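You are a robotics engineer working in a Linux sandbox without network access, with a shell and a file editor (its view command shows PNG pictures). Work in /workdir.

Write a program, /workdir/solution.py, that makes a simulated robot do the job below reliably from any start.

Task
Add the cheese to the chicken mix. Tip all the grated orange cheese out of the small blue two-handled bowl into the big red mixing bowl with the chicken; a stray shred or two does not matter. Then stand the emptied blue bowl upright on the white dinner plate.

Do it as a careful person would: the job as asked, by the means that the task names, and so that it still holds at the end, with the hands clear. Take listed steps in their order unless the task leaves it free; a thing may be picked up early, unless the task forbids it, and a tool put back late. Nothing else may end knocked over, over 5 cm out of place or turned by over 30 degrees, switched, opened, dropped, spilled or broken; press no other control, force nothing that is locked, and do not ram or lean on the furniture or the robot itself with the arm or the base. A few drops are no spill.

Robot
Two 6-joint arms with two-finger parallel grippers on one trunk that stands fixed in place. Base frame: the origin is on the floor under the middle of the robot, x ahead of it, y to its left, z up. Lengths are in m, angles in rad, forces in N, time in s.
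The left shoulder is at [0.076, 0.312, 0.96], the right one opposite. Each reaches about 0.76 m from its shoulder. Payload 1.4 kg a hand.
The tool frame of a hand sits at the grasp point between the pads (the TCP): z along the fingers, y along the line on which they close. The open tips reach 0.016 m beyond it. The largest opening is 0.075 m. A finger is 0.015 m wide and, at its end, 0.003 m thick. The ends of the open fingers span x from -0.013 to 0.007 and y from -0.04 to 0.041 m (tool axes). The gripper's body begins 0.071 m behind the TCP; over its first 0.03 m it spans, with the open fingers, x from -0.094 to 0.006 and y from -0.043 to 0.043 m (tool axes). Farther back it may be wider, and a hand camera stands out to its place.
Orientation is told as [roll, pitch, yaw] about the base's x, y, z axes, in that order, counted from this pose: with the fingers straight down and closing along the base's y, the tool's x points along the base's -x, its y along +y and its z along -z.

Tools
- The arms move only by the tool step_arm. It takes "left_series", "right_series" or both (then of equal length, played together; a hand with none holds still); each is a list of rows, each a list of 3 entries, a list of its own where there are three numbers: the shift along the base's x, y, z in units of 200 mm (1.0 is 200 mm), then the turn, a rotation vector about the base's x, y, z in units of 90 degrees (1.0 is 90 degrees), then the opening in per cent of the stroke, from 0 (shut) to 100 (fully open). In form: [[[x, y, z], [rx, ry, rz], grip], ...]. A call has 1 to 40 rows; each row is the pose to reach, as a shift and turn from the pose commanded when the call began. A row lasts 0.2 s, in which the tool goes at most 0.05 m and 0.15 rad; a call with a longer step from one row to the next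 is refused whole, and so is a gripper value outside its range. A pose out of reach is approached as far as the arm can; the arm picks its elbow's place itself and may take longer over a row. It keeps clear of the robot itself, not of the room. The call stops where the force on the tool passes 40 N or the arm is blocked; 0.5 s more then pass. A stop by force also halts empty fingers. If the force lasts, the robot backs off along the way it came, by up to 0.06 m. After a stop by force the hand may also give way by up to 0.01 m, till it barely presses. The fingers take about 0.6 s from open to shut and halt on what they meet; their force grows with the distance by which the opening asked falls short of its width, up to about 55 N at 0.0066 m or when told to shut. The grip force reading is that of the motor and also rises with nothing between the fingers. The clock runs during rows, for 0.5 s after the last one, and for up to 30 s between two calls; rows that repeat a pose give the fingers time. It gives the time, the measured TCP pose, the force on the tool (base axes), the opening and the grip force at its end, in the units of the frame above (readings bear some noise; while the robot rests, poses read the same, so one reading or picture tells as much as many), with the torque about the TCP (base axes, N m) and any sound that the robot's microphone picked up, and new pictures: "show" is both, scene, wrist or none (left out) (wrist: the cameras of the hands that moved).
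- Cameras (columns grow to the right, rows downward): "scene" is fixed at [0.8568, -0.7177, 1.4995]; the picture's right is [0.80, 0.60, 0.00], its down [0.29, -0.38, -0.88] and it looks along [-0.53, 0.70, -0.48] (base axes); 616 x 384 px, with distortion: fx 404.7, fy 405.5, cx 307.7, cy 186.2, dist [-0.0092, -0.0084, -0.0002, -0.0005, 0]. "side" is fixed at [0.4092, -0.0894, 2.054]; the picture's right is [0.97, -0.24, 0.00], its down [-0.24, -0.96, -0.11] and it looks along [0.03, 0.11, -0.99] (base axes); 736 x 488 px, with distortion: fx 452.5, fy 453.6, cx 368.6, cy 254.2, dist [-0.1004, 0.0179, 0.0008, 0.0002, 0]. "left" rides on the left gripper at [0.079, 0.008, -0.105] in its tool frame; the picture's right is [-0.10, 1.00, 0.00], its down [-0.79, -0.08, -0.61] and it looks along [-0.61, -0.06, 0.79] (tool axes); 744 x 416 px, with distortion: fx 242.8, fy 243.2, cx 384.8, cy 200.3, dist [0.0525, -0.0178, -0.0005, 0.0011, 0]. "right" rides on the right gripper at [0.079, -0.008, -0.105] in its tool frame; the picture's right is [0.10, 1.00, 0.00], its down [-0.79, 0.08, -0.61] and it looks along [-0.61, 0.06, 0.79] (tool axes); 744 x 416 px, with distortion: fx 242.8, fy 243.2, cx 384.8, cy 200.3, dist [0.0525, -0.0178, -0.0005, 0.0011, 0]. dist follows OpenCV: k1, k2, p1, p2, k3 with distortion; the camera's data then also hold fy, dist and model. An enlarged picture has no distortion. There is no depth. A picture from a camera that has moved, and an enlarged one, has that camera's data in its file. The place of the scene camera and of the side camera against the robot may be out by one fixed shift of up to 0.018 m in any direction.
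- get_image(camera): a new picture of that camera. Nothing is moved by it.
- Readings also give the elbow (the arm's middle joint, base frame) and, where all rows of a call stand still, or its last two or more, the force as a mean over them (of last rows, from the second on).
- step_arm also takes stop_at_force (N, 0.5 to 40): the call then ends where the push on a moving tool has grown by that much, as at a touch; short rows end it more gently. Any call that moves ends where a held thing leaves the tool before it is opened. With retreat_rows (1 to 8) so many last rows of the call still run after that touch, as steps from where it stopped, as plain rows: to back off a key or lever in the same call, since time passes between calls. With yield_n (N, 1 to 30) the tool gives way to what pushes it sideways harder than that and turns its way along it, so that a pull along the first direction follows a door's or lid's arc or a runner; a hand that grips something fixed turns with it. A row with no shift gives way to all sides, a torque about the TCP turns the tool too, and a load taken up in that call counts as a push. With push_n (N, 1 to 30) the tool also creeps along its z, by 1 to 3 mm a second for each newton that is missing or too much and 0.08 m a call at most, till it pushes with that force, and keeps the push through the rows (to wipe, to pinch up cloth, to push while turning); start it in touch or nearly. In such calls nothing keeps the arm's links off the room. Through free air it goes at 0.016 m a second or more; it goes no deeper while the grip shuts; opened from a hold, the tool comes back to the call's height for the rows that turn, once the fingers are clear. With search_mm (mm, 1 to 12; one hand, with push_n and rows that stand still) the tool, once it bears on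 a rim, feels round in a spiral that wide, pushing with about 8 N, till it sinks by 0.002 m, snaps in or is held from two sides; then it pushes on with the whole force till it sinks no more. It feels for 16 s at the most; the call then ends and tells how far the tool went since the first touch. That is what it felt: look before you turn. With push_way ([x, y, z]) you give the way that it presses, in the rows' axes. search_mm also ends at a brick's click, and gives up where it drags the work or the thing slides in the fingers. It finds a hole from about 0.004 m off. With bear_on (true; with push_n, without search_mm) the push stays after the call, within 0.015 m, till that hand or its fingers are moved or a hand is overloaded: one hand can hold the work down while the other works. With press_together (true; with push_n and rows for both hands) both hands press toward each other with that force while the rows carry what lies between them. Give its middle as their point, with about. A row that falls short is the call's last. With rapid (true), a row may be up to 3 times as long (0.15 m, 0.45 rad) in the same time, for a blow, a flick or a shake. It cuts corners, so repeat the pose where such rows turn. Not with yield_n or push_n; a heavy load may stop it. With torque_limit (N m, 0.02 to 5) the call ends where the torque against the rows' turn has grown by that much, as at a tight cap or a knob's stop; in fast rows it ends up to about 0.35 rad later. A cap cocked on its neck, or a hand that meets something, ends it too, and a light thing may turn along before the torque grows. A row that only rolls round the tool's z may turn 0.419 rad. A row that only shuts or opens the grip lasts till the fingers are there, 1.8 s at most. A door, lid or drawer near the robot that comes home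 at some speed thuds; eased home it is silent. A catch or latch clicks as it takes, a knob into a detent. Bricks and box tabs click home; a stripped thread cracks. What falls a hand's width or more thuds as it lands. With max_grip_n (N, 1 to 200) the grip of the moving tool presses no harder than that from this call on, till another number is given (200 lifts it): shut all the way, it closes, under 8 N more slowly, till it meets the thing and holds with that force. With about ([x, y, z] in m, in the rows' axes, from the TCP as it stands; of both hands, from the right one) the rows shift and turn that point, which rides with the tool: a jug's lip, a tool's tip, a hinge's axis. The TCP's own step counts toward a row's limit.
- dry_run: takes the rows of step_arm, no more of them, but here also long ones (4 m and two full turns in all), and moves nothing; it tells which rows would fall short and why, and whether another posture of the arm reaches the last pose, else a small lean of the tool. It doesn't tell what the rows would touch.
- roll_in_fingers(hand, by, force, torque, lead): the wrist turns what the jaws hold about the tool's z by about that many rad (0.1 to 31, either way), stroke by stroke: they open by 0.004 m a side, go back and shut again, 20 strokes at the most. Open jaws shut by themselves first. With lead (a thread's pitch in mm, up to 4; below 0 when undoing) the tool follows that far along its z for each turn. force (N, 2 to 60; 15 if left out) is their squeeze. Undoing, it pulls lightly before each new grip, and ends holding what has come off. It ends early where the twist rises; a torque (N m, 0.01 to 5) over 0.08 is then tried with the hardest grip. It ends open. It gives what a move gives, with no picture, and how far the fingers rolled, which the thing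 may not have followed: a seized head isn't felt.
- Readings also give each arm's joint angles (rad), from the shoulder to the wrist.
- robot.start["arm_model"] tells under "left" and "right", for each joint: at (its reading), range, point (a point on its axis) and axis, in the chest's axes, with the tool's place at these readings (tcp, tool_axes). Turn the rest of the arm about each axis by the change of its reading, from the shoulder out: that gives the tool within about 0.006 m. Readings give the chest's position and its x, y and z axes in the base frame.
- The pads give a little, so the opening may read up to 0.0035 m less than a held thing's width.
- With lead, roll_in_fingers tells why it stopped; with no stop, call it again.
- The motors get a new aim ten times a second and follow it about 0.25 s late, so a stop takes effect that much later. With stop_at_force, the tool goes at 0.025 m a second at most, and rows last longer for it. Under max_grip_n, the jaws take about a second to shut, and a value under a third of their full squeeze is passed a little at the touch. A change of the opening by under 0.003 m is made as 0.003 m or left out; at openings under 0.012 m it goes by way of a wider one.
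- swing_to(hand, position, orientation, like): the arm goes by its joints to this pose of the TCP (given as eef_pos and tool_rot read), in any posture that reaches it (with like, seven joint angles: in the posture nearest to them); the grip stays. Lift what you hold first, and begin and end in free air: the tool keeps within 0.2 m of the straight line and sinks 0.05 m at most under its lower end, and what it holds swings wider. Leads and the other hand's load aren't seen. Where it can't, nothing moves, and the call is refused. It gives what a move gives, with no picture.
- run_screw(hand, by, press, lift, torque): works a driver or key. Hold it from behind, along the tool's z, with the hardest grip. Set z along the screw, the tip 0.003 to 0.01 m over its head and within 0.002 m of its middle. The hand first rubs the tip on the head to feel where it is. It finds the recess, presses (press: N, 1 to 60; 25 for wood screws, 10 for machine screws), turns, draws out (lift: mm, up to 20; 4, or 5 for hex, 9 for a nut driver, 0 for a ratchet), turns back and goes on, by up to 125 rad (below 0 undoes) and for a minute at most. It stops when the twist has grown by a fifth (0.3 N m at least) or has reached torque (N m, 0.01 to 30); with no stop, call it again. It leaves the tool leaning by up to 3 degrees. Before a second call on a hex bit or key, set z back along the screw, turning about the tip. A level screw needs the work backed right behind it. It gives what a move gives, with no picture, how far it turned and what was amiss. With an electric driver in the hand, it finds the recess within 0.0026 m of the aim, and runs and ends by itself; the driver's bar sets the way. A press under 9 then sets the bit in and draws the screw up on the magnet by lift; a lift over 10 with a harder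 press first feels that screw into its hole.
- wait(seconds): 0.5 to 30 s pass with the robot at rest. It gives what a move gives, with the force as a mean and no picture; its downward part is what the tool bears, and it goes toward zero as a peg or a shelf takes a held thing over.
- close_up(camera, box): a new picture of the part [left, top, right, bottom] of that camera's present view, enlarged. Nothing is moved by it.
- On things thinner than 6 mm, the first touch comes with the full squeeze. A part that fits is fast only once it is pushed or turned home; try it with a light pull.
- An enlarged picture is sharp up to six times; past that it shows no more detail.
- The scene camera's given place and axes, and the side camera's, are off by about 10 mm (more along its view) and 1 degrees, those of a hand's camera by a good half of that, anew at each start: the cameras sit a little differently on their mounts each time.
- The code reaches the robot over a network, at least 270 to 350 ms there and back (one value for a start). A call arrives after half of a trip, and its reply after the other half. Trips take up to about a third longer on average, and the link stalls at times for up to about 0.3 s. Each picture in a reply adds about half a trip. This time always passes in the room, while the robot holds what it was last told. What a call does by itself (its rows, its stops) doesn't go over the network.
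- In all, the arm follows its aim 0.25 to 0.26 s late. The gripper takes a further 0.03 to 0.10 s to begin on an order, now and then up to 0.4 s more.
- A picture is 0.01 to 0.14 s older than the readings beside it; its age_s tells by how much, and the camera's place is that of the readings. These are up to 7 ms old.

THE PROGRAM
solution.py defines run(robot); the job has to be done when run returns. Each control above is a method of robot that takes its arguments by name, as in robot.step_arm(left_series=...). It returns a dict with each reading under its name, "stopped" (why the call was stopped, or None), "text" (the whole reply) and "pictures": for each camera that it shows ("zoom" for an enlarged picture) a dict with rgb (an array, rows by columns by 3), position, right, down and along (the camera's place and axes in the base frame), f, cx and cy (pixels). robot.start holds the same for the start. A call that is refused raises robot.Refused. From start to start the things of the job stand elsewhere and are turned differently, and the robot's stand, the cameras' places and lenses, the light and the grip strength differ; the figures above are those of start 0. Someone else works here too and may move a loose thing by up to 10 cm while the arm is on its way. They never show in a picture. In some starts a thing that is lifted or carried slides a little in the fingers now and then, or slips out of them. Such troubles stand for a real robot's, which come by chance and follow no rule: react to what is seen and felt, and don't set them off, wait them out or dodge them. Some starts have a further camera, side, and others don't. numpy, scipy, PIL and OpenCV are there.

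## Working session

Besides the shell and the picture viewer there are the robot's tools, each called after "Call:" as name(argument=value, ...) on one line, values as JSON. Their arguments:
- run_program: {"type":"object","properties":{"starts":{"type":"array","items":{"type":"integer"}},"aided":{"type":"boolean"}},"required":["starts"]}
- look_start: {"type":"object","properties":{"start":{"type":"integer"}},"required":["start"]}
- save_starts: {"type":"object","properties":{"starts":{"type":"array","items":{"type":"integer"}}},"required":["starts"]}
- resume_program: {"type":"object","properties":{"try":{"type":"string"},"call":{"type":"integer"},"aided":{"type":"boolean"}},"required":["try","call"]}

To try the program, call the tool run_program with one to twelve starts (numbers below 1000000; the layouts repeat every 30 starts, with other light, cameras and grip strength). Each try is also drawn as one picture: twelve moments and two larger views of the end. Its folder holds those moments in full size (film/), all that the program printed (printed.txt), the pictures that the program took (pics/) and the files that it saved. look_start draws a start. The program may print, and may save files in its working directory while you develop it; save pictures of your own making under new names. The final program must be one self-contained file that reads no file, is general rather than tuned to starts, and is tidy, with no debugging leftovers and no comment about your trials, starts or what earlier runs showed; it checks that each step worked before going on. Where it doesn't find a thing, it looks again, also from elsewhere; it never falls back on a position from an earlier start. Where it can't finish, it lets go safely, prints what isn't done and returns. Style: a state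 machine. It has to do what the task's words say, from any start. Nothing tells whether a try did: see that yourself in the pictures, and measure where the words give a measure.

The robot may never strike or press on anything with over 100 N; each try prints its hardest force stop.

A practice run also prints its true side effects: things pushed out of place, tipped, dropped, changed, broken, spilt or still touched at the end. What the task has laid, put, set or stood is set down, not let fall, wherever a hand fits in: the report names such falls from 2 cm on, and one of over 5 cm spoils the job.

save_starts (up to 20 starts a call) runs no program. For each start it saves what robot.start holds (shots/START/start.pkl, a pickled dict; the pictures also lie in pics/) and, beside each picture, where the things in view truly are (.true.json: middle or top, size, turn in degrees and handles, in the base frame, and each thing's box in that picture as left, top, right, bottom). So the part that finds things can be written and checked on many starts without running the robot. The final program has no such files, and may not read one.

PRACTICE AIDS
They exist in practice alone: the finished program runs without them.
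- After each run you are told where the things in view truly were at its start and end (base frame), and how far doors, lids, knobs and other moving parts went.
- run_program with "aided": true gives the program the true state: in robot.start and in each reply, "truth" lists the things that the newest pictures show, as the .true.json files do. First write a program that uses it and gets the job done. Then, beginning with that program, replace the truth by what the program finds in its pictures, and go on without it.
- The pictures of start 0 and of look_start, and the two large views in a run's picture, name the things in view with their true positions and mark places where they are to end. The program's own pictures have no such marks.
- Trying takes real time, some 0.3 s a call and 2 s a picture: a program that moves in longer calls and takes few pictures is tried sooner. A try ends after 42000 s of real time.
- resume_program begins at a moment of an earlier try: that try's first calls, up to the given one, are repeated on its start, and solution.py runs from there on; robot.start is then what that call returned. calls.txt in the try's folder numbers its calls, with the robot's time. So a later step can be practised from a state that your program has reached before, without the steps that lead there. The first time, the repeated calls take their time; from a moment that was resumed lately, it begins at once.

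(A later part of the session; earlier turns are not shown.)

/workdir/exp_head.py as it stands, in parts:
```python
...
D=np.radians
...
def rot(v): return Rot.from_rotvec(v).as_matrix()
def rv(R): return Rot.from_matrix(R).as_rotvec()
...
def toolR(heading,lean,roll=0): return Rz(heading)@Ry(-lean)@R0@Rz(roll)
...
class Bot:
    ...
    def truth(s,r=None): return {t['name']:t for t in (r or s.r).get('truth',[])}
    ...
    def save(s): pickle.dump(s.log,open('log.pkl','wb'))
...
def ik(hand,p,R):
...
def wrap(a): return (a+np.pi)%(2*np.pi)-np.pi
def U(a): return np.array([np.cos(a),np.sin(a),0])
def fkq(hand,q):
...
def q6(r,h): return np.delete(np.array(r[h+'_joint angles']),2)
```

```bash
cd /workdir; cat runs/010_start0/printed.txt | cut -c1-330; cat runs/010_start0/calls.txt | cut -c1-150; cat vw.py; cat mont.py; cat lst.py; python lst.py | head -45
```

```text
survey right t 3.7 err mm [-0.5 -0.2 -1.2] deg [-0.   0.1  0.2] F [-2.1, -0.4, -4.0] T [-0.01, -0.06, 0.05] open 0.0752 0.1 q [-0.175, -0.284, 0.0, 1.342, 1.431, 1.463, -0.141] None []
survey left t 7.2 err mm [-0.2  1.1 -2.2] deg [ 0.   0.  -0.2] F [-1.3, 1.2, -4.1] T [0.05, -0.09, -0.03] open 0.0752 0.0 q [-0.182, -0.288, 0.0, 1.351, 1.422, 1.457, -0.147] None []
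look right t 9.5 err mm [-1.7  0.2  5.8] deg [-0.  -0.2 -0.1] F [-0.1, -1.6, 1.7] T [-0.02, 0.05, 0.03] open 0.0752 0.0 q [-0.096, -0.187, 0.0, 1.672, 0.956, 1.634, 0.075] None []
pre right t 11.5 err mm [-1.   1.7  0.7] deg [ 0.1 -0.2 -0.4] F [-0.4, 0.3, 2.3] T [0.01, 0.07, -0.07] open 0.038 0.0 q [-0.112, 0.031, 0.0, 1.737, 0.674, 1.627, 0.07] None []
    pre bowl [0.476, -0.298, 0.946] -141.0 0 in tool [0.0442 0.0549 0.0632]
in right t 13.4 err mm [ 3.1 -0.9 -0.9] deg [ 0.1 -0.  -0.2] F [-0.7, 1.7, 0.8] T [0.01, 0.0, -0.06] open 0.038 0.0 q [-0.12, 0.093, 0.0, 1.824, 0.527, 1.618, 0.059] None []
    in bowl [0.476, -0.298, 0.946] -141.0 0 in tool [0.0302 0.0567 0.0246]
narrow right t 15.4 err mm [-0.1  0.1 -0.1] deg [-0.2  0.   0.3] F [0.1, 1.5, 1.4] T [0.0, 0.1, -0.06] open 0.0128 0.2 q [-0.12, 0.093, 0.0, 1.824, 0.527, 1.616, 0.052] None []
deep right t 17.4 err mm [ 0.4 -0.2 -0.2] deg [0.  0.1 0.2] F [0.8, -0.9, 2.1] T [0.01, 0.07, -0.02] open 0.0128 0.0 q [-0.12, 0.096, 0.0, 1.901, 0.45, 1.614, 0.052] None []
    deep bowl [0.476, -0.298, 0.946] -141.0 0 in tool [0.0146 0.0566 0.011 ]
shut right t 19.6 err mm [1.6 2.9 0.3] deg [ 1.1 -0.7  0.2] F [1.4, 0.0, 3.7] T [0.51, 0.11, 0.18] open 0.0064 55.0 q [-0.122, 0.093, 0.0, 1.908, 0.438, 1.595, 0.063] None []
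    shut bowl [0.478, -0.298, 0.947] -142.0 1 in tool [0.0141 0.0535 0.012 ]
lift right t 22.4 err mm [-21.6  -5.  -30.7] deg [-1.4  7.2 -0.5] F [-4.0, 1.0, -7.6] T [-0.29, -0.03, 0.05] open 0.0064 55.6 q [-0.12, 0.099, 0.0, 1.735, 0.731, 1.653, 0.038] None []
    lift bowl [0.452, -0.309, 0.967] -142.0 9 in tool [0.0165 0.0512 0.0153]
over right t 29.0 err mm [ 11.2  -6.  -20. ] deg [-2.5  3.2  2.6] F [-7.6, -5.8, -12.5] T [-0.24, -0.09, 0.04] open 0.0056 55.2 q [0.464, 0.716, 0.0, 0.497, 1.079, 1.974, -0.021] None []
    over bowl [0.571, -0.07, 1.081] -120.0 24 in tool [0.0158 0.0544 0.0179]
pour45 right t 32.3 err mm [ 10.9   3.5 -32.6] deg [-1.4  4.1  2.9] F [6.3, 3.7, -2.6] T [-0.24, 0.17, -0.04] open 0.0056 55.0 q [0.555, 0.733, 0.0, 0.747, 0.421, 2.032, -0.408] None []
    45 bowl [0.639, -0.007, 1.084] -111.0 47 in tool [0.0159 0.0565 0.016 ]
pour60 right t 35.3 err mm [ 11.6  11.1 -13.4] deg [0.7 2.1 2.6] F [7.4, 4.9, -2.4] T [-0.23, 0.14, -0.05] open 0.0056 55.6 q [0.576, 0.557, 0.0, 1.211, -0.175, 1.913, -0.632] None []
    60 bowl [0.639, 0.018, 1.108] -102.0 62 in tool [0.0136 0.0582 0.0152]
pour75 right t 38.8 err mm [  8.    7.9 -69. ] deg [-4.1 12.8  3.4] F [1.6, 1.6, -5.1] T [-0.16, -0.19, -0.05] open 0.0056 55.4 q [0.567, 0.492, 0.0, 1.524, -0.398, 1.707, -0.853] stopped in row 8 (right hand): the arm was blocked; the commanded pose is now the measured one []
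    75 bowl [0.616, 0.021, 1.05] -91.0 67 in tool [0.0112 0.0576 0.0154]
pour90 right t 42.9 err mm [ 24.8  15.8 -85.9] deg [-5.2 14.7  4. ] F [0.5, 1.2, -4.7] T [-0.09, -0.18, 0.02] open 0.0044 55.3 q [0.567, 0.527, 0.0, 1.635, -0.628, 1.532, -1.126] stopped in row 11 (right hand): the arm was blocked; the commanded pose is now the measured one []
    90 bowl [0.617, 0.037, 1.036] -83.0 79 in tool [0.0082 0.0573 0.0177]
pour105 right t 46.8 err mm [ 23.   12.  -10.3] deg [-0.5  2.7  4.1] F [5.4, 3.9, -5.4] T [-0.08, 0.3, -0.01] open 0.0044 55.2 q [0.572, 0.504, 0.0, 1.717, -1.012, 1.396, -1.417] None []
    105 bowl [0.609, 0.043, 1.125] -95.0 105 in tool [0.0068 0.0547 0.0187]
pour120 right t 49.8 err mm [-3.  -0.3 34. ] deg [ 1.3 -3.6  3.5] F [1.8, 2.0, -2.5] T [-0.07, 0.37, -0.01] open 0.0044 54.8 q [0.581, 0.456, 0.0, 1.852, -1.319, 1.281, -1.66] None []
    120 bowl [0.566, 0.034, 1.187] -110.0 126 in tool [0.0052 0.0499 0.0196]
pour135 right t 52.0 err mm [13.2 -2.5  7.2] deg [ 0.8  9.1 -0. ] F [-0.5, -0.3, -2.2] T [-0.13, 0.34, 0.01] open 0.0044 55.3 q [0.586, 0.473, 0.0, 1.934, -1.417, 1.288, -1.733] None [('right hand out of reach, approached as far as the arm can', 'row 4 (row 4: joint 4 at its end (1 is at the shoulder); short by 0.005 m and 0.052
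    135 bowl [0.56, 0.024, 1.167] -114.0 129 in tool [0.0093 0.0495 0.0189]
back right t 54.0 err mm [-47.6 118.3  55.4] deg [-69.9 -89.   39.9] F [0.5, -0.1, -2.3] T [-0.04, 0.3, 0.0] open 0.0044 54.9 q [0.586, 0.473, 0.0, 1.934, -1.417, 1.288, -1.74] None [('right hand out of reach, approached as far as the arm can', 'row 1 (row 1: joint 4 at its end (1 is at the shoulder); short by 0.01 m and 0.07 ra
    back bowl [0.56, 0.024, 1.167] -115.0 129 in tool [0.0092 0.0496 0.0189]
1 3.7 s step_arm
2 7.2 s step_arm
3 9.5 s step_arm
4 11.5 s step_arm
5 13.4 s step_arm
6 15.4 s step_arm
7 17.4 s step_arm
8 19.6 s step_arm
9 20.1 s close_up
10 22.4 s step_arm
11 29.0 s step_arm
12 32.3 s step_arm
13 32.8 s get_image
14 35.3 s step_arm
15 35.8 s get_image
16 38.8 s step_arm
17 39.3 s get_image
18 42.9 s step_arm
19 43.4 s get_image
20 46.8 s step_arm
21 47.2 s get_image
22 49.8 s step_arm
23 50.2 s get_image
24 52.0 s step_arm
25 52.4 s get_image
26 52.8 s close_up
27 54.0 s step_arm
28 54.5 s close_up
import sys,cv2,glob,os
from mont import mont
run=glob.glob('runs/'+sys.argv[1]+'*')[0]; cols=int(sys.argv[2]); w=int(sys.argv[3])
ims=[]
for a in sys.argv[4:]:
    for f in sorted(glob.glob(f'{run}/pics/{a}*.png')):
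        im=cv2.imread(f); cv2.putText(im,os.path.basename(f)[:-4],(5,22),0,0.7,(0,255,255),2); ims.append(im)
cv2.imwrite('view/a.png',mont(ims,cols,w,int(w*0.58)))
import pickle,cv2,numpy as np,sys
def mont(ims,cols,w,h):
    rows=(len(ims)+cols-1)//cols
    M=np.zeros((rows*h,cols*w,3),np.uint8)
    for i,im in enumerate(ims):
        M[i//cols*h:(i//cols+1)*h,i%cols*w:(i%cols+1)*w]=cv2.resize(im,(w,h),interpolation=cv2.INTER_AREA)
    return M
if __name__=='__main__':
  for cam in ['scene','side']:
    for k in range(2):
        ims=[]
        for i in range(k*15,k*15+15):
            s=pickle.load(open(f'shots/{i}/start.pkl','rb'))
            if cam in s['pictures']:
                im=s['pictures'][cam]['rgb'][:,:,::-1].copy()
                cv2.putText(im,str(i),(10,40),0,1.3,(0,255,255),3)
                ims.append(im)
        cv2.imwrite(f'view/{cam}{k}.png',mont(ims,4,500,312))
import pickle,json,glob,numpy as np
for i in range(40):
    s=pickle.load(open(f'shots/{i}/start.pkl','rb'))
    th={}
    for f in glob.glob(f'shots/{i}/pics/*.true.json'):
        for t in json.load(open(f))['things']: th[t['name']]=t
    print(i,list(s['pictures']), 'L',s['left_eef_pos'],'R',s['right_eef_pos'], 'scene',s['pictures']['scene']['position'])
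    for n in ['cheese bowl','mixing bowl','dinner plate']:
        t=th.get(n)
        print('    ',n,t and (t['centre'],t['size'],t['yaw'],t['foot_top_z']))
    print('    ',[(n,t['centre'][:2]) for n,t in th.items() if n not in ['cheese bowl','mixing bowl','dinner plate']])
0 ['scene', 'right', 'left', 'side'] L [0.2368, 0.4626, 1.0345] R [0.3051, -0.3004, 0.8841] scene [ 0.8568 -0.7177  1.4995]
     cheese bowl ([0.476, -0.298, 0.946], [0.118, 0.154, 0.072], -141.0, [0.91, 0.982])
     mixing bowl ([0.57, 0.02, 0.966], [0.275, 0.275, 0.112], -90.0, [0.91, 1.022])
     dinner plate ([0.52, 0.32, 0.922], [0.27, 0.266, 0.025], -90.0, [0.91, 0.935])
     [('spoon rest', [0.687, -0.285]), ('wooden spoon', [0.687, -0.295]), ('right pan cupboard door', [0.409, -0.453])]
1 ['scene', 'right', 'left', 'side'] L [0.3066, 0.3019, 0.8844] R [0.3099, -0.5522, 0.8848] scene [ 0.4285 -1.0352  1.4292]
     cheese bowl ([0.502, -0.35, 0.946], [0.118, 0.154, 0.072], 67.0, [0.91, 0.982])
     mixing bowl ([0.62, -0.08, 0.966], [0.275, 0.275, 0.112], -90.0, [0.91, 1.022])
     dinner plate ([0.552, 0.291, 0.922], [0.27, 0.266, 0.025], 83.0, [0.91, 0.935])
     [('top worktop unit drawer', [0.658, 0.32]), ('right pan cupboard door', [0.459, -0.553]), ('second worktop unit drawer', [0.658, 0.32])]
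2 ['scene', 'right', 'left', 'side'] L [0.3073, 0.2992, 0.8854] R [0.2996, -0.5615, 0.8868] scene [0.6716 1.2423 1.3594]
     cheese bowl ([0.538, -0.37, 0.946], [0.118, 0.154, 0.072], 34.0, [0.91, 0.982])
     mixing bowl ([0.67, -0.08, 0.966], [0.275, 0.275, 0.112], -90.0, [0.91, 1.022])
     dinner plate ([0.586, 0.235, 0.922], [0.27, 0.266, 0.025], 177.0, [0.91, 0.935])
     [('top worktop unit drawer', [0.708, 0.32]), ('right pan cupboard door', [0.509, -0.553])]
3 ['scene', 'right', 'left', 'side'] L [0.2412, 0.4641, 1.0332] R [0.2938, -0.3782, 0.8847] scene [ 0.8355 -0.749   1.4556]
     cheese bowl ([0.454, -0.302, 0.946], [0.118, 0.154, 0.072], 171.0, [0.91, 0.982])
     mixing bowl ([0.57, 0.02, 0.966], [0.275, 0.275, 0.112], -90.0, [0.91, 1.022])
     dinner plate ([0.501, 0.382, 0.922], [0.27, 0.266, 0.025], -179.0, [0.91, 0.935])
     [('wooden spoon', [0.687, -0.295]), ('right pan cupboard door', [0.409, -0.453]), ('spoon rest', [0.687, -0.285]), ('top worktop unit drawer', [0.608, 0.42])]
4 ['scene', 'right', 'left', 'side'] L [0.3065, 0.2999, 0.8856] R [0.3068, -0.3005, 0.8845] scene [0.5782 1.2985 1.3887]
     cheese bowl ([0.523, -0.341, 0.946], [0.118, 0.154, 0.072], -168.0, [0.91, 0.982])
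     mixing bowl ([0.67, 0.02, 0.966], [0.275, 0.275, 0.112], -90.0, [0.91, 1.022])
     dinner plate ([0.588, 0.344, 0.922], [0.27, 0.266, 0.025], -9.0, [0.91, 0.935])
     [('top worktop unit drawer', [0.708, 0.42])]
5 ['scene', 'right', 'left', 'side'] L [0.2394, 0.4629, 1.0348] R [0.3048, -0.3002, 0.8836] scene [0.7303 0.8447 1.4676]
     cheese bowl ([0.543, -0.324, 0.946], [0.118, 0.154, 0.072], -170.0, [0.91, 0.982])
     mixing bowl ([0.57, -0.03, 0.966], [0.275, 0.275, 0.112], -90.0, [0.91, 1.022])
     dinner plate ([0.491, 0.279, 0.922], [0.27, 0.266, 0.025], -169.0, [0.91, 0.935])
     [('spoon rest', [0.687, -0.335]), ('wooden spoon', [0.687, -0.345]), ('right pan cupboard door', [0.409, -0.503]), ('left pan cupboard door', [0.409, -0.077])]
6 ['scene', 'right', 'left', 'side'] L [0.3067, 0.2999, 0.8852] R [0.3071, -0.3002, 0.8844] scene [ 0.5245 -0.8387  1.3137]
     cheese bowl ([0.544, -0.261, 0.946], [0.118, 0.154, 0.072], -82.0, [0.91, 0.982])
     mixing bowl ([0.67, 0.02, 0.966], [0.275, 0.275, 0.112], -90.0, [0.91, 1.022])
     dinner plate ([0.591, 0.391, 0.922], [0.27, 0.266, 0.025], -176.0, [0.91, 0.935])
     [('top worktop unit drawer', [0.708, 0.42])]
7 ['scene', 'right', 'left', 'side'] L [0.3068, 0.2984, 0.8853] R [0.3994, -0.3029, 0.8852] scene [0.2376 0.7928 1.4959]
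     cheese bowl ([0.577, -0.277, 0.946], [0.118, 0.154, 0.072], -22.0, [0.91, 0.982])
     mixing bowl ([0.67, 0.02, 0.966], [0.275, 0.275, 0.112], -90.0, [0.91, 1.022])
     dinner plate ([0.62, 0.32, 0.922], [0.27, 0.266, 0.025], -90.0, [0.91, 0.935])
     [('spoon rest', [0.787, -0.285]), ('wooden spoon', [0.787, -0.295]), ('right pan cupboard door', [0.509, -0.453]), ('top worktop unit drawer', [0.708, 0.42])]
8 ['scene', 'right', 'left', 'side'] L [0.397, 0.2997, 0.8858] R [0.3155, -0.5487, 0.886] scene [0.256  0.8565 1.4298]
     cheese bowl ([0.609, -0.36, 0.946], [0.118, 0.154, 0.072], -71.0, [0.91, 0.982])
     mixing bowl ([0.72, -0.03, 0.966], [0.275, 0.275, 0.112], -90.0, [0.91, 1.022])
     dinner plate ([0.67, 0.27, 0.922], [0.27, 0.266, 0.025], -90.0, [0.91, 0.935])
     [('top worktop unit drawer', [0.758, 0.37]), ('second worktop unit drawer', [0.758, 0.37]), ('right pan cupboard door', [0.559, -0.503])]Traceback (most recent call last):
  File "/workdir/lst.py", line 10, in <module>
    print('    ',n,t and (t['centre'],t['size'],t['yaw'],t['foot_top_z']))
    ~~~~~^^^^^^^^^^^^^^^^^^^^^^^^^^^^^^^^^^^^^^^^^^^^^^^^^^^^^^^^^^^^^^^^^
BrokenPipeError: [Errno 32] Broken pipe
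```

View /workdir/start0/pics/000_scene.png

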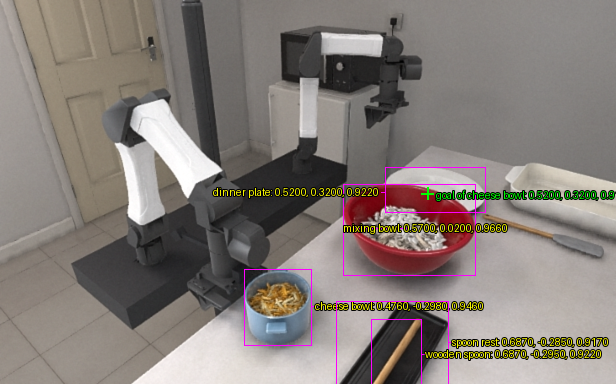

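```bash
cd /workdir; cat > exp2.py <<'EOF'
class Arm:
    def __init__(s,B,h):
        s.B=B; s.h=h; s.cmd=B.pose(h); s.grip=100
    def pose(s): return s.B.pose(s.h)
    def q(s): return q6(s.B.r,s.h)
    def qc(s): return ik(s.h,*s.cmd)
    def play(s,poses,show='none',tag='',quiet=False,**kw):
        B=s.B;h=s.h
        while poses:
            ch,poses=poses[:40],poses[40:]; p,R=s.cmd
            rows=[[list((q-p)/0.2),list(rv(Q@R.T)/(np.pi/2)),s.grip] for q,Q in ch]
            B.r=B.robot.step_arm(**{h+'_series':rows},show=show if not poses else 'none',**kw); s.cmd=ch[-1]
            far=[v for k,v in B.r.items() if 'reach' in k]
            want=s.cmd
            if B.r['stopped'] or far: s.cmd=s.pose(); break
        r=dict(B.r,cmd=want,hand=h); B.log.append((tag,r))
        p1,R1=s.pose(); qc=ik(h,*want)
        if not quiet: print(tag,h[0],'t',r['time_s'],'e',np.round((p1-want[0])*1000,0),'q',np.round(s.q(),3),'dq',None if qc is None else np.round(s.q()-qc,3),'F',r[h+'_force'],'o',r[h+'_opening'],r['stopped'] or '',far or '')
        return not (B.r['stopped'] or far)
    def line(s,wps,v=0.03,w=0.1):
        poses=[]; a,A=s.cmd
        for b,B in wps:
            b=np.array(b,float); dw=rv(B@A.T); n=int(max(np.linalg.norm(b-a)/v,np.linalg.norm(dw)/w))+1
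            poses+=[(a+(b-a)*(i+1)/n,rot(dw*(i+1)/n)@A) for i in range(n)]; a,A=b,B
        return poses
    def go(s,p,R,g=None,v=0.03,w=0.1,hold=1,**kw): return s.path([(p,R)],g,v,w,hold,**kw)
    def path(s,wps,g=None,v=0.03,w=0.1,hold=1,**kw):
        if g is not None: s.grip=g
        P=s.line(wps,v,w); return s.play(P+P[-1:]*hold,**kw)
    def jgo(s,q,rate=0.03,hold=1,**kw):
        a=s.qc(); n=int(np.abs(q-a).max()/rate)+1
        P=[fkq(s.h,a+(q-a)*(i+1)/n)[:2] for i in range(n)]
        return s.play(P+P[-1:]*hold,**kw)
EOF
cat exp_head.py exp2.py - > solution.py <<'EOF'
def run(robot):
    B=Bot(robot); A=Arm(B,'right'); L=Arm(B,'left')
    for a,s in [(A,-1),(L,1)]:
        p,R=a.pose()
        a.path([([0.24,p[1],max(p[2],1.0)-0.01],toolR(0,D(10))),([0.26,0.33*s,1.06],toolR(0,D(38))),([0.30,0.33*s,1.17],toolR(0,D(38)))],show='both' if s>0 else 'none',tag='survey')
    T=B.truth(); phi=D(40)
    def scan(tag):
        q0=A.qc()
        for j in range(6):
            for d in [0.06,0.12,0.06,0,-0.06,-0.12,-0.06,0]:
                q=q0.copy(); q[j]+=d*(1 if j>2 else 0.5); A.jgo(q,tag=f'{tag}{j} {d}',hold=0)
    A.go([0.50,-0.35,1.17],toolR(0,D(55)),tag='free'); scan('u')
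    t=T['cheese bowl']; c=np.array(t['centre']); c[2]=0.982
    mid=wrap(2*(D(t['yaw'])+np.pi/2))/2; hd=mid-np.clip(mid,-D(40),D(40))
    G=c+0.0565*U(hd-np.pi/2)+0.004*U(hd); RG=toolR(hd,phi)
    A.go(G+[0,0,0.10]-0.08*U(hd),RG,tag='look')
    A.go(G+[0,0,0.04]-0.01*U(hd),RG,g=50,tag='pre')
    A.go(G+[0,0,0.003],RG,v=0.01,tag='in')
    A.go(*A.cmd,g=17,hold=3,tag='narrow')
    A.go(G+[0,0,-0.018],RG,v=0.005,tag='deep')
    A.go(*A.cmd,g=0,hold=4,show='wrist',tag='shut')
    for k in range(1,8): A.go(G+[0,0,-0.018+0.015*k],RG,v=0.01,hold=0,tag=f'lift{k}')
    A.go([0.50,-0.35,1.17],toolR(0,D(55)),v=0.015,w=0.03,tag='free'); scan('l')
    q0=A.qc()
    for rate in [0.02,0.04,0.07]:
        for sg in [1,-1,0]:
            q=q0.copy(); q[3]+=0.25*sg; q[2]-=0.25*sg*0.6
            A.jgo(q,rate=rate,tag=f'r{rate} {sg}')
    B.save()
EOF
```

```text
(no output)
```

Call:
run_program(starts=[0], aided=true)

```text
start 0: the program ran to its end; ended at 180 s after 122 calls; force stops 0; side effects: cheese bowl is still touched; picture: runs/011_start0/film.png
truly, at the start (base frame, m): cheese bowl middle [0.476, -0.298, 0.946], turned -141.0 degrees; mixing bowl middle [0.57, 0.02, 0.966], turned -90.0 degrees; dinner plate middle [0.52, 0.32, 0.922], turned -90.0 degrees; spoon rest middle [0.687, -0.285, 0.917], turned -89.0 degrees; wooden spoon middle [0.687, -0.295, 0.922], turned -89.0 degrees; right pan cupboard door middle [0.409, -0.453, 0.511], turned to 0.0 degrees (shut 0.0, open 108.0)
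truly, at the end (base frame, m): cheese bowl middle [0.494, -0.302, 1.101], turned -130.0 degrees; mixing bowl middle [0.57, 0.02, 0.966], turned -90.0 degrees; dinner plate middle [0.52, 0.32, 0.922], turned -90.0 degrees; wooden spoon middle [0.687, -0.295, 0.922], turned -89.0 degrees; spoon rest middle [0.687, -0.285, 0.917], turned -89.0 degrees; ramekin middle [0.73, -0.525, 0.939], turned -90.0 degrees
truly, parts that move: right pan cupboard door turns from 0 (shut) to 108 (open) degrees: 0 at the start, 0 to 0 on the way, 0 at the end
03] dq [ 0.001  0.034  0.028  0.085  0.026 -0.03 ] F [2.6, -1.3, -4.2] o 0.0048  
l5 0.06 r t 145.2 e [-11.  -3. -38.] q [-0.15   0.155  1.213  0.967  1.471 -0.044] dq [ 0.001  0.034  0.028  0.085  0.024 -0.017] F [-0.3, -0.5, -6.7] o 0.0048  
l5 0 r t 146.4 e [-11.  -4. -38.] q [-0.154  0.155  1.213  0.967  1.47  -0.105] dq [-0.003  0.034  0.028  0.085  0.023 -0.018] F [2.4, 0.6, -4.1] o 0.0048  
l5 -0.06 r t 147.6 e [-11.  -3. -38.] q [-0.152  0.155  1.213  0.967  1.471 -0.157] dq [-0.001  0.034  0.028  0.085  0.024 -0.01 ] F [0.5, -0.2, -5.7] o 0.0048  
l5 -0.12 r t 149.0 e [-11.  -3. -38.] q [-0.15   0.154  1.213  0.965  1.473 -0.22 ] dq [ 0.001  0.033  0.028  0.083  0.026 -0.013] F [1.0, -0.3, -5.5] o 0.0048  
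l5 -0.06 r t 150.4 e [-12.  -2. -38.] q [-0.15   0.154  1.213  0.967  1.471 -0.171] dq [ 0.001  0.033  0.028  0.085  0.024 -0.024] F [4.2, -1.6, -2.6] o 0.0048  
l5 0 r t 151.6 e [-12.  -4. -38.] q [-0.154  0.154  1.213  0.967  1.47  -0.112] dq [-0.003  0.033  0.028  0.085  0.023 -0.025] F [4.2, -0.8, -1.7] o 0.0048  
r0.02 1 r t 155.2 e [ -9.  -4. -32.] q [-0.15   0.148  1.072  1.196  1.473 -0.108] dq [ 0.001  0.027  0.037  0.064  0.026 -0.021] F [-1.1, -0.1, -7.6] o 0.0048  
r0.02 -1 r t 161.2 e [-15.  -3. -40.] q [-0.152  0.154  1.351  0.742  1.47  -0.108] dq [-0.001  0.033  0.016  0.11   0.023 -0.021] F [1.5, -1.0, -2.5] o 0.0048  
r0.02 0 r t 164.8 e [-10.  -3. -41.] q [-0.15   0.152  1.23   0.948  1.471 -0.108] dq [ 0.001  0.031  0.045  0.066  0.024 -0.021] F [0.0, -0.7, -7.0] o 0.0048  
r0.04 1 r t 167.2 e [ -9.  -4. -36.] q [-0.15   0.15   1.08   1.192  1.473 -0.106] dq [ 0.001  0.029  0.045  0.06   0.026 -0.019] F [-1.0, -0.5, -8.8] o 0.0048  
r0.04 -1 r t 170.8 e [-14.  -3. -40.] q [-0.15   0.154  1.353  0.737  1.47  -0.108] dq [ 0.001  0.033  0.018  0.105  0.023 -0.021] F [2.4, -1.0, -2.5] o 0.0048  
r0.04 0 r t 173.2 e [-14.  -4. -43.] q [-0.148  0.155  1.222  0.976  1.482 -0.11 ] dq [ 0.003  0.034  0.037  0.094  0.035 -0.023] F [-4.8, 0.5, -11.6] o 0.0044  
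r0.07 1 r t 175.0 e [ -8.  -5. -36.] q [-0.152  0.148  1.087  1.187  1.478 -0.108] dq [-0.001  0.027  0.052  0.055  0.031 -0.021] F [-0.1, 0.2, -7.3] o 0.0044  
r0.07 -1 r t 177.6 e [-15.  -3. -39.] q [-0.15   0.148  1.353  0.74   1.473 -0.106] dq [ 0.001  0.027  0.018  0.108  0.026 -0.019] F [0.3, -0.3, -2.2] o 0.0044  
r0.07 0 r t 179.4 e [-11.  -3. -38.] q [-0.15   0.148  1.222  0.956  1.473 -0.106] dq [ 0.001  0.027  0.037  0.074  0.026 -0.019] F [-0.7, 1.0, -7.6] o 0.0044
```

```bash
cd /workdir; cut -c1-190 runs/011_start0/printed.txt | sed 's/  */ /g' | awk '{ $3="";$4=""; print }' | sed 's/ q \[[^]]*\]//' 
```

```text
survey r   e [-1. -0. -1.] dq [-0.006 -0.006 0.008 -0.003 -0.006 -0.004] F [-2.1, 0.0, -4.0] o 0.0752
survey l   e [ 1. 1. -3.] dq [-0.01 -0.008 0.02 -0.015 -0.008 -0.009] F [-2.2, -0.3, -4.6] o 0.0752
free r   e [-6. -0. -2.] dq [ 0.001 -0.013 0.014 0.012 0.005 -0.004] F [-4.5, 0.2, -4.2] o 0.0752
u0 0.06   10.8 e [-2. -1. 0.] dq [-0.001 -0.009 0.007 0.003 0.005 0.001] F [0.2, -0.8, 0.6] o 0.0752
u0 0.12   12.0 e [-2. -0. 1.] dq [ 0.002 -0.006 0. 0.003 0.007 0.001] F [-3.2, -0.9, -3.7] o 0.0752
u0 0.06   13.2 e [-1. 3. 1.] dq [ 0.008 -0.006 0. 0.003 0.005 0.001] F [-0.9, 0.6, 0.6] o 0.0752
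u0 0   14.2 e [-1. 2. 1.] dq [ 0.004 -0.004 0. 0.003 0.002 -0. ] F [-1.5, 1.1, -0.9] o 0.0752
u0 -0.06   15.3 e [-1. 3. 1.] dq [ 0.008 -0.006 0. 0.003 0.007 0.003] F [-1.1, 0.3, -3.0] o 0.0752
u0 -0.12   16.6 e [-1. 3. 1.] dq [ 0.007 -0.004 0. 0.003 0.005 0.001] F [-2.8, 1.2, -2.6] o 0.0752
u0 -0.06   17.8 e [-2. -1. 1.] dq [-0.002 -0.004 0. 0.003 0.005 0.001] F [1.5, -1.1, 1.8] o 0.0752
u0 0   18.8 e [-2. -2. 1.] dq [-0.004 -0.004 0. 0.003 0.002 0.001] F [0.8, 0.1, -0.1] o 0.0752
u1 0.06   19.9 e [-3. -1. 4.] dq [-0.004 -0.013 0.004 0.001 0.002 0.001] F [4.7, -0.7, 5.0] o 0.0752
u1 0.12   21.2 e [-3. -1. 4.] dq [-0.003 -0.013 0.004 0.001 0.003 0.003] F [-1.2, -0.3, 1.1] o 0.0752
u1 0.06   22.2 e [ 2. -1. -6.] dq [-0.003 0.011 0.002 -0.001 0.003 0.001] F [6.0, -0.7, 4.8] o 0.0752
u1 0   23.2 e [ 2. -1. -6.] dq [-0.003 0.013 0. 0.003 0.003 0.001] F [-0.7, -1.5, -3.3] o 0.0752
u1 -0.06   24.2 e [ 3. -1. -6.] dq [ 0.001 0.014 -0.002 0.003 0.003 0.001] F [3.0, -1.0, 1.1] o 0.0752
u1 -0.12   25.4 e [ 2. -1. -6.] dq [ 0.001 0.012 -0.002 0.003 0.003 0.001] F [-4.3, -0.1, -6.1] o 0.0752
u1 -0.06   26.6 e [-2. -0. 4.] dq [-0.001 -0.012 0. -0.001 0.003 0.001] F [1.0, -0.4, 3.3] o 0.0752
u1 0   27.6 e [-1. -1. 3.] dq [-0.003 -0.006 0. -0.002 -0.002 -0. ] F [1.6, 0.3, 3.3] o 0.0752
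u2 0.06   28.6 e [ 0. -1. 5.] dq [-0.003 -0.002 -0.012 0.003 -0. -0. ] F [3.8, -2.3, 4.0] o 0.0752
u2 0.12   29.6 e [ 1. -1. 1.] dq [-0.001 0.001 -0.006 0.001 0.002 -0. ] F [3.9, -1.0, 3.5] o 0.0752
u2 0.06   30.8 e [-1. -1. -4.] dq [-0.001 0.001 0.005 0.005 0.002 -0. ] F [-3.1, 0.4, -4.3] o 0.0752
u2 0   32.1 e [-1. -1. -4.] dq [-0.001 0.001 0.005 0.005 0.002 -0. ] F [-2.7, 0.7, -4.0] o 0.0752
u2 -0.06   33.3 e [-0. -1. -2.] dq [-0.001 0.003 -0.003 0.006 0.002 -0. ] F [-2.8, 1.1, -3.7] o 0.0752
u2 -0.12   34.5 e [-0. -0. -2.] dq [ 0.001 0.003 -0.003 0.008 0.002 -0. ] F [-1.4, -0.6, -1.9] o 0.0752
u2 -0.06   35.5 e [ 0. -0. 0.] dq [-0.001 0.001 -0.005 0.003 0.002 -0. ] F [-1.9, 0.7, -3.9] o 0.0752
u2 0   36.5 e [ 0. -0. 1.] dq [-0.001 0.001 -0.007 0.003 0.002 -0. ] F [2.3, -0.4, 3.2] o 0.0752
u3 0.06   37.9 e [ 1. -0. 0.] dq [-0.001 0.001 -0.002 -0.001 -0. -0. ] F [4.7, -1.2, 4.1] o 0.0752
u3 0.12   39.3 e [-0. -0. -0.] dq [-0.001 0.001 -0.003 0.003 -0. -0. ] F [-2.7, 0.9, -4.6] o 0.0752
u3 0.06   40.7 e [-1. 0. -1.] dq [-0.001 0.001 -0.005 0.009 -0. -0. ] F [-0.5, 0.0, 0.2] o 0.0752
u3 0   42.0 e [-2. -1. -0.] dq [-0.003 0.001 -0.007 0.013 0.002 -0. ] F [3.4, -1.3, 3.3] o 0.0752
u3 -0.06   43.4 e [-2. 0. -2.] dq [ 0.001 0.001 -0.003 0.012 0.002 -0. ] F [4.6, -1.6, 4.5] o 0.0752
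u3 -0.12   44.7 e [-2. 0. -1.] dq [ 0.001 0.003 -0.01 0.018 0.002 -0. ] F [3.6, -0.1, 4.4] o 0.0752
u3 -0.06   46.3 e [ 2. -1. 1.] dq [-0.001 0.003 -0.005 -0.003 0.003 -0. ] F [-0.9, -0.2, 0.2] o 0.0752
u3 0   47.7 e [ 2. -2. 1.] dq [-0.003 0.003 -0.005 -0.004 0.002 -0. ] F [-3.3, 1.2, -5.5] o 0.0752
u4 0.06   49.1 e [ 1. 0. -0.] dq [ 0.001 0.003 -0.003 0.001 0.001 0.001] F [-0.9, -0.4, -0.9] o 0.0752
u4 0.12   50.5 e [ 0. -0. -0.] dq [-0.004 0.003 -0.003 0.003 -0.008 0.001] F [4.9, -0.1, 4.4] o 0.0752
u4 0.06   51.9 e [ 0. -1. -0.] dq [ 0.001 0.003 -0.003 0.003 0.008 -0. ] F [1.2, 0.2, 1.6] o 0.0752
u4 0   53.3 e [ 1. -1. -2.] dq [ 0.001 0.003 0.002 -0.001 0.009 0.001] F [-4.8, 0.7, -5.8] o 0.0752
u4 -0.06   54.7 e [ 0. -1. -2.] dq [ 0.001 0.003 0.002 -0.001 0.008 0.001] F [1.0, -0.5, 0.8] o 0.0752
u4 -0.12   56.2 e [ 0. -1. -2.] dq [ 0.001 0.001 0.002 -0.001 0.01 0.001] F [3.1, -0.6, 3.4] o 0.0752
u4 -0.06   57.7 e [ 0. 1. -2.] dq [ 0.001 0.003 0.002 0.003 -0.005 0.001] F [-1.3, 0.1, -1.6] o 0.0752
u4 0   59.1 e [ 0. 0. -2.] dq [ 0.001 0.003 0.002 0.003 -0. 0.001] F [0.8, -0.7, 0.0] o 0.0752
u5 0.06   60.5 e [ 0. -0. -2.] dq [ 0.001 0.001 0.002 0.001 0.002 -0.008] F [1.9, -0.5, 2.4] o 0.0752
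u5 0.12   61.7 e [ 0. -1. -1.] dq [-0.003 0.003 0.002 -0.001 -0. -0.003] F [-0.8, 0.1, -3.2] o 0.0752
u5 0.06   63.0 e [ 0. -1. -1.] dq [-0.003 0.001 0.002 -0.001 0.002 0.008] F [4.7, 0.1, 3.2] o 0.0752
u5 0   64.4 e [ 1. 1. -1.] dq [ 0.001 0.001 0.002 -0.001 0.003 0.008] F [4.0, -0.9, 5.0] o 0.0752
u5 -0.06   65.7 e [ 0. -1. -2.] dq [-0.003 0.001 0.002 0.001 -0. 0.009] F [2.9, 0.1, 1.8] o 0.0752
u5 -0.12   67.2 e [ 1. 0. -2.] dq [ 0.001 0.003 0.002 -0.001 0.003 0.006] F [-1.4, -0.1, -2.4] o 0.0752
u5 -0.06   68.6 e [ 0. -1. -2.] dq [-0.001 0.001 0.004 -0.001 -0. -0.008] F [0.6, 0.2, 1.4] o 0.0752
u5 0   69.8 e [ 0. 0. -2.] dq [ 0.001 0.003 0.002 0.001 -0. -0.006] F [-5.9, 0.4, -7.0] o 0.0752
look r   e [ 4. -2. 2.] dq [-0.007 0.011 -0.012 -0.004 -0.002 -0.005] F [1.4, -1.1, 0.8] o 0.0752
pre r   e [-1. 1. 6.] dq [ 0.002 -0.011 -0.009 0.012 0.004 0.007] F [0.4, 0.8, 1.6] o 0.038
in r   e [-1. 1. 5.] dq [ 0.002 -0.009 -0.008 0.011 0.003 0.007] F [0.5, 0.6, 1.7] o 0.038
narrow r   e [-1. 1. 5.] dq [ 0.002 -0.009 -0.006 0.009 0.007 0.007] F [1.4, 1.3, 1.4] o 0.0128
deep r   e [0. 1. 5.] dq [ 0.004 -0.008 -0.009 0.01 0.007 0.007] F [-0.7, 0.0, 1.0] o 0.0128
shut r   e [1. 4. 5.] dq [-0. -0.008 -0.009 0.01 -0.025 0.007] F [-1.4, -0.4, 2.4] o 0.006
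lift1 r   e [-2. 3. -6.] dq [-0.001 -0.002 0.021 -0.011 -0.021 0.012] F [-0.6, 0.7, -1.8] o 0.0056
lift2 r   e [-11. 2. -16.] dq [-0. 0.006 0.034 0.019 -0.002 0.009] F [-5.2, 0.2, -6.7] o 0.0056
lift3 r   e [-20. -1. -26.] dq [-0.001 0.018 0.035 0.055 0.01 -0.007] F [-6.0, 1.5, -9.8] o 0.0056
lift4 r   e [-18. -1. -26.] dq [-0.001 0.019 0.038 0.049 0.014 -0.009] F [-5.0, 0.6, -8.6] o 0.0056
lift5 r   e [-17. -1. -24.] dq [-0.001 0.019 0.03 0.055 0.014 -0.009] F [-7.1, 1.4, -9.7] o 0.0056
lift6 r   e [-16. -1. -24.] dq [-0. 0.016 0.034 0.052 0.014 -0.009] F [-5.8, 0.6, -9.1] o 0.0056
lift7 r   e [-16. -1. -24.] dq [-0. 0.017 0.037 0.053 0.016 -0.009] F [-5.5, 0.3, -9.3] o 0.0056
free r   e [-14. -3. -44.] dq [ 0.008 0.031 0.042 0.09 0.045 -0.018] F [-7.7, 1.4, -16.2] o 0.0052
l0 0.06   94.2 e [-14. -4. -39.] dq [ 0.001 0.031 0.03 0.09 0.03 -0.019] F [-6.5, -0.7, -11.7] o 0.0052
l0 0.12   95.5 e [-13. -5. -39.] dq [-0.002 0.031 0.03 0.09 0.028 -0.019] F [-5.3, 0.0, -10.4] o 0.0052
l0 0.06   96.7 e [-13. -2. -39.] dq [ 0.002 0.031 0.031 0.088 0.024 -0.019] F [2.2, 0.3, -2.8] o 0.0052
l0 0   97.7 e [-13. -3. -39.] dq [ 0.001 0.031 0.031 0.09 0.024 -0.019] F [0.2, 1.1, -5.4] o 0.0052
l0 -0.06   98.7 e [-13. -1. -39.] dq [ 0.003 0.031 0.03 0.09 0.026 -0.019] F [-1.8, 1.6, -6.6] o 0.0052
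l0 -0.12   99.9 e [-13. -2. -39.] dq [-0. 0.031 0.03 0.09 0.024 -0.019] F [-0.4, 0.1, -5.8] o 0.0052
l0 -0.06   101.1 e [-14. -3. -38.] dq [-0.001 0.029 0.03 0.09 0.026 -0.019] F [3.9, -0.6, -2.6] o 0.0052
l0 0   102.1 e [-13. -3. -39.] dq [ 0.001 0.029 0.031 0.088 0.03 -0.019] F [1.3, -1.3, -4.4] o 0.0052
l1 0.06   103.3 e [-16. -3. -31.] dq [ 0.001 0.013 0.031 0.083 0.028 -0.019] F [-0.8, 0.2, -5.2] o 0.0052
l1 0.12   104.5 e [-16. -3. -31.] dq [ 0.001 0.014 0.033 0.078 0.028 -0.019] F [-5.4, -0.3, -9.5] o 0.0052
l1 0.06   105.5 e [-11. -4. -42.] dq [-0.001 0.043 0.03 0.08 0.028 -0.019] F [3.4, 0.0, -4.3] o 0.0052
l1 0   106.5 e [ -8. -5. -43.] dq [-0.001 0.045 0.03 0.076 0.028 -0.019] F [-0.7, 0.6, -7.9] o 0.0052
l1 -0.06   107.5 e [ -8. -5. -43.] dq [-0.001 0.042 0.033 0.08 0.028 -0.019] F [-1.3, 0.1, -8.4] o 0.0052
l1 -0.12   108.7 e [ -7. -5. -43.] dq [-0.003 0.044 0.031 0.081 0.028 -0.019] F [1.3, -0.1, -6.6] o 0.0052
l1 -0.06   109.9 e [-14. -5. -33.] dq [-0.003 0.022 0.019 0.095 0.028 -0.019] F [1.7, 0.5, -2.3] o 0.0052
l1 0   110.9 e [-15. -3. -32.] dq [-0.001 0.022 0.021 0.092 0.026 -0.019] F [1.4, -0.3, -2.9] o 0.0052
l2 0.06   111.9 e [-16. -2. -35.] dq [ 0.001 0.022 0.033 0.087 0.026 -0.019] F [6.4, -2.0, 0.2] o 0.0052
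l2 0.12   112.9 e [-16. -4. -34.] dq [-0.003 0.022 0.033 0.081 0.026 -0.019] F [-0.6, 1.2, -5.9] o 0.0052
l2 0.06   114.1 e [-15. -2. -35.] dq [ 0.001 0.024 0.029 0.088 0.026 -0.019] F [2.4, -1.5, -3.9] o 0.0052
l2 0   115.3 e [-13. -4. -40.] dq [-0.001 0.027 0.04 0.083 0.026 -0.019] F [-2.9, 1.4, -9.3] o 0.0052
l2 -0.06   116.5 e [-12. -3. -42.] dq [ 0.001 0.029 0.041 0.083 0.026 -0.019] F [-0.7, -0.6, -6.6] o 0.0052
l2 -0.12   117.7 e [-11. -4. -40.] dq [-0.001 0.031 0.029 0.094 0.026 -0.019] F [2.3, 0.0, -4.5] o 0.0052
l2 -0.06   118.7 e [-11. -3. -32.] dq [ 0.001 0.031 0.006 0.095 0.026 -0.019] F [1.4, -0.5, -3.4] o 0.0052
l2 0   119.7 e [-12. -3. -36.] dq [ 0.003 0.034 0.019 0.09 0.026 -0.019] F [-2.6, -1.0, -8.2] o 0.0052
l3 0.06   121.1 e [ -9. -3. -33.] dq [ 0.001 0.033 0.023 0.069 0.026 -0.019] F [4.1, -1.6, -2.8] o 0.0052
l3 0.12   122.5 e [-10. -4. -31.] dq [ 0.001 0.033 0.025 0.066 0.028 -0.019] F [4.1, -1.4, -1.9] o 0.0052
l3 0.06   123.9 e [-13. -4. -36.] dq [-0.001 0.034 0.023 0.089 0.026 -0.019] F [-4.1, 0.5, -10.6] o 0.0052
l3 0   125.2 e [-13. -4. -37.] dq [-0.001 0.033 0.023 0.092 0.026 -0.019] F [7.9, -1.7, 1.4] o 0.0052
l3 -0.06   126.6 e [-13. -4. -41.] dq [-0.001 0.033 0.025 0.103 0.026 -0.019] F [0.3, 0.0, -4.9] o 0.0052
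l3 -0.12   127.8 e [-12. -3. -43.] dq [ 0.001 0.033 0.023 0.105 0.026 -0.019] F [-1.9, 0.6, -7.5] o 0.0048
l3 -0.06   129.2 e [-14. -4. -44.] dq [-0.001 0.034 0.033 0.101 0.028 -0.021] F [1.2, -0.8, -4.8] o 0.0052
l3 0   130.6 e [-10. -4. -39.] dq [-0.001 0.034 0.033 0.074 0.028 -0.021] F [4.5, -1.0, -2.7] o 0.0052
l4 0.06   132.0 e [-11. -2. -39.] dq [-0.001 0.034 0.03 0.081 0.011 -0.019] F [-2.9, 1.0, -10.6] o 0.0052
l4 0.12   133.2 e [-11. -0. -39.] dq [ 0.001 0.034 0.03 0.081 0.009 -0.019] F [-4.8, 0.2, -11.4] o 0.0052
l4 0.06   134.4 e [-12. -2. -39.] dq [ 0.001 0.034 0.028 0.085 0.02 -0.019] F [-1.9, -0.3, -8.6] o 0.0048
l4 0   135.8 e [-12. -4. -39.] dq [ 0.001 0.034 0.03 0.085 0.031 -0.019] F [3.8, -0.6, -2.1] o 0.0048
l4 -0.06   137.2 e [-12. -4. -39.] dq [ 0.003 0.034 0.028 0.087 0.037 -0.019] F [0.6, -1.4, -6.8] o 0.0048
l4 -0.12   138.4 e [-11. -6. -39.] dq [ 0.001 0.034 0.028 0.085 0.038 -0.021] F [-0.5, 0.1, -7.6] o 0.0048
l4 -0.06   139.7 e [-11. -2. -38.] dq [ 0.001 0.034 0.028 0.083 0.023 -0.021] F [3.6, -0.8, -3.1] o 0.0048
l4 0   141.1 e [-11. -2. -38.] dq [ 0.001 0.034 0.028 0.083 0.019 -0.019] F [-3.4, 0.9, -10.0] o 0.0048
l5 0.06   142.6 e [-11. -4. -39.] dq [-0.001 0.034 0.028 0.085 0.024 -0.027] F [0.5, 0.1, -5.5] o 0.0048
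l5 0.12   144.0 e [-11. -4. -39.] dq [ 0.001 0.034 0.028 0.085 0.026 -0.03 ] F [2.6, -1.3, -4.2] o 0.0048
l5 0.06   145.2 e [-11. -3. -38.] dq [ 0.001 0.034 0.028 0.085 0.024 -0.017] F [-0.3, -0.5, -6.7] o 0.0048
l5 0   146.4 e [-11. -4. -38.] dq [-0.003 0.034 0.028 0.085 0.023 -0.018] F [2.4, 0.6, -4.1] o 0.0048
l5 -0.06   147.6 e [-11. -3. -38.] dq [-0.001 0.034 0.028 0.085 0.024 -0.01 ] F [0.5, -0.2, -5.7] o 0.0048
l5 -0.12   149.0 e [-11. -3. -38.] dq [ 0.001 0.033 0.028 0.083 0.026 -0.013] F [1.0, -0.3, -5.5] o 0.0048
l5 -0.06   150.4 e [-12. -2. -38.] dq [ 0.001 0.033 0.028 0.085 0.024 -0.024] F [4.2, -1.6, -2.6] o 0.0048
l5 0   151.6 e [-12. -4. -38.] dq [-0.003 0.033 0.028 0.085 0.023 -0.025] F [4.2, -0.8, -1.7] o 0.0048
r0.02 1   155.2 e [ -9. -4. -32.] dq [ 0.001 0.027 0.037 0.064 0.026 -0.021] F [-1.1, -0.1, -7.6] o 0.0048
r0.02 -1   161.2 e [-15. -3. -40.] dq [-0.001 0.033 0.016 0.11 0.023 -0.021] F [1.5, -1.0, -2.5] o 0.0048
r0.02 0   164.8 e [-10. -3. -41.] dq [ 0.001 0.031 0.045 0.066 0.024 -0.021] F [0.0, -0.7, -7.0] o 0.0048
r0.04 1   167.2 e [ -9. -4. -36.] dq [ 0.001 0.029 0.045 0.06 0.026 -0.019] F [-1.0, -0.5, -8.8] o 0.0048
r0.04 -1   170.8 e [-14. -3. -40.] dq [ 0.001 0.033 0.018 0.105 0.023 -0.021] F [2.4, -1.0, -2.5] o 0.0048
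r0.04 0   173.2 e [-14. -4. -43.] dq [ 0.003 0.034 0.037 0.094 0.035 -0.023] F [-4.8, 0.5, -11.6] o 0.0044
r0.07 1   175.0 e [ -8. -5. -36.] dq [-0.001 0.027 0.052 0.055 0.031 -0.021] F [-0.1, 0.2, -7.3] o 0.0044
r0.07 -1   177.6 e [-15. -3. -39.] dq [ 0.001 0.027 0.018 0.108 0.026 -0.019] F [0.3, -0.3, -2.2] o 0.0044
r0.07 0   179.4 e [-11. -3. -38.] dq [ 0.001 0.027 0.037 0.074 0.026 -0.019] F [-0.7, 1.0, -7.6] o 0.0044
```

```bash
cd /workdir; cat > fitk.py <<'EOF'
exec(open('exp_head.py').read())
import sys
log=pickle.load(open(sys.argv[1]+'/log.pkl','rb'))
com=np.array([0.016,0.054,0.016])
X=[];Y=[]
for tag,r in log:
    if 'cmd' not in r or not (tag.startswith('l') and tag[1].isdigit() or tag.startswith('r0')): continue
    q=q6(r,'right'); qc=ik('right',*r['cmd']); p,R,P,A=fkq('right',q)
    c=p+R@com; tau=np.array([np.cross(c-P[i],[0,0,-1])@A[i] for i in range(6)])
    X.append(tau);Y.append(q-qc)
X=np.array(X);Y=np.array(Y)
print('lever',X.mean(0)); print('dq',Y.mean(0),Y.min(0),Y.max(0)); print('dq/lever',Y.mean(0)/X.mean(0))
EOF
python fitk.py runs/011_start0
```

```text
lever [ 0.      0.4034  0.3633  0.1358  0.0448 -0.0386]
dq [-0.0001  0.0317  0.0295  0.0858  0.0255 -0.0197] [-0.0032  0.0133  0.0062  0.0554  0.0085 -0.0301] [ 0.0028  0.0453  0.0522  0.1104  0.0375 -0.0101]
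dq/lever [  -inf 0.0785 0.0811 0.6317 0.5688 0.5106]/workdir/fitk.py:12: RuntimeWarning: divide by zero encountered in divide
  print('lever',X.mean(0)); print('dq',Y.mean(0),Y.min(0),Y.max(0)); print('dq/lever',Y.mean(0)/X.mean(0))
```

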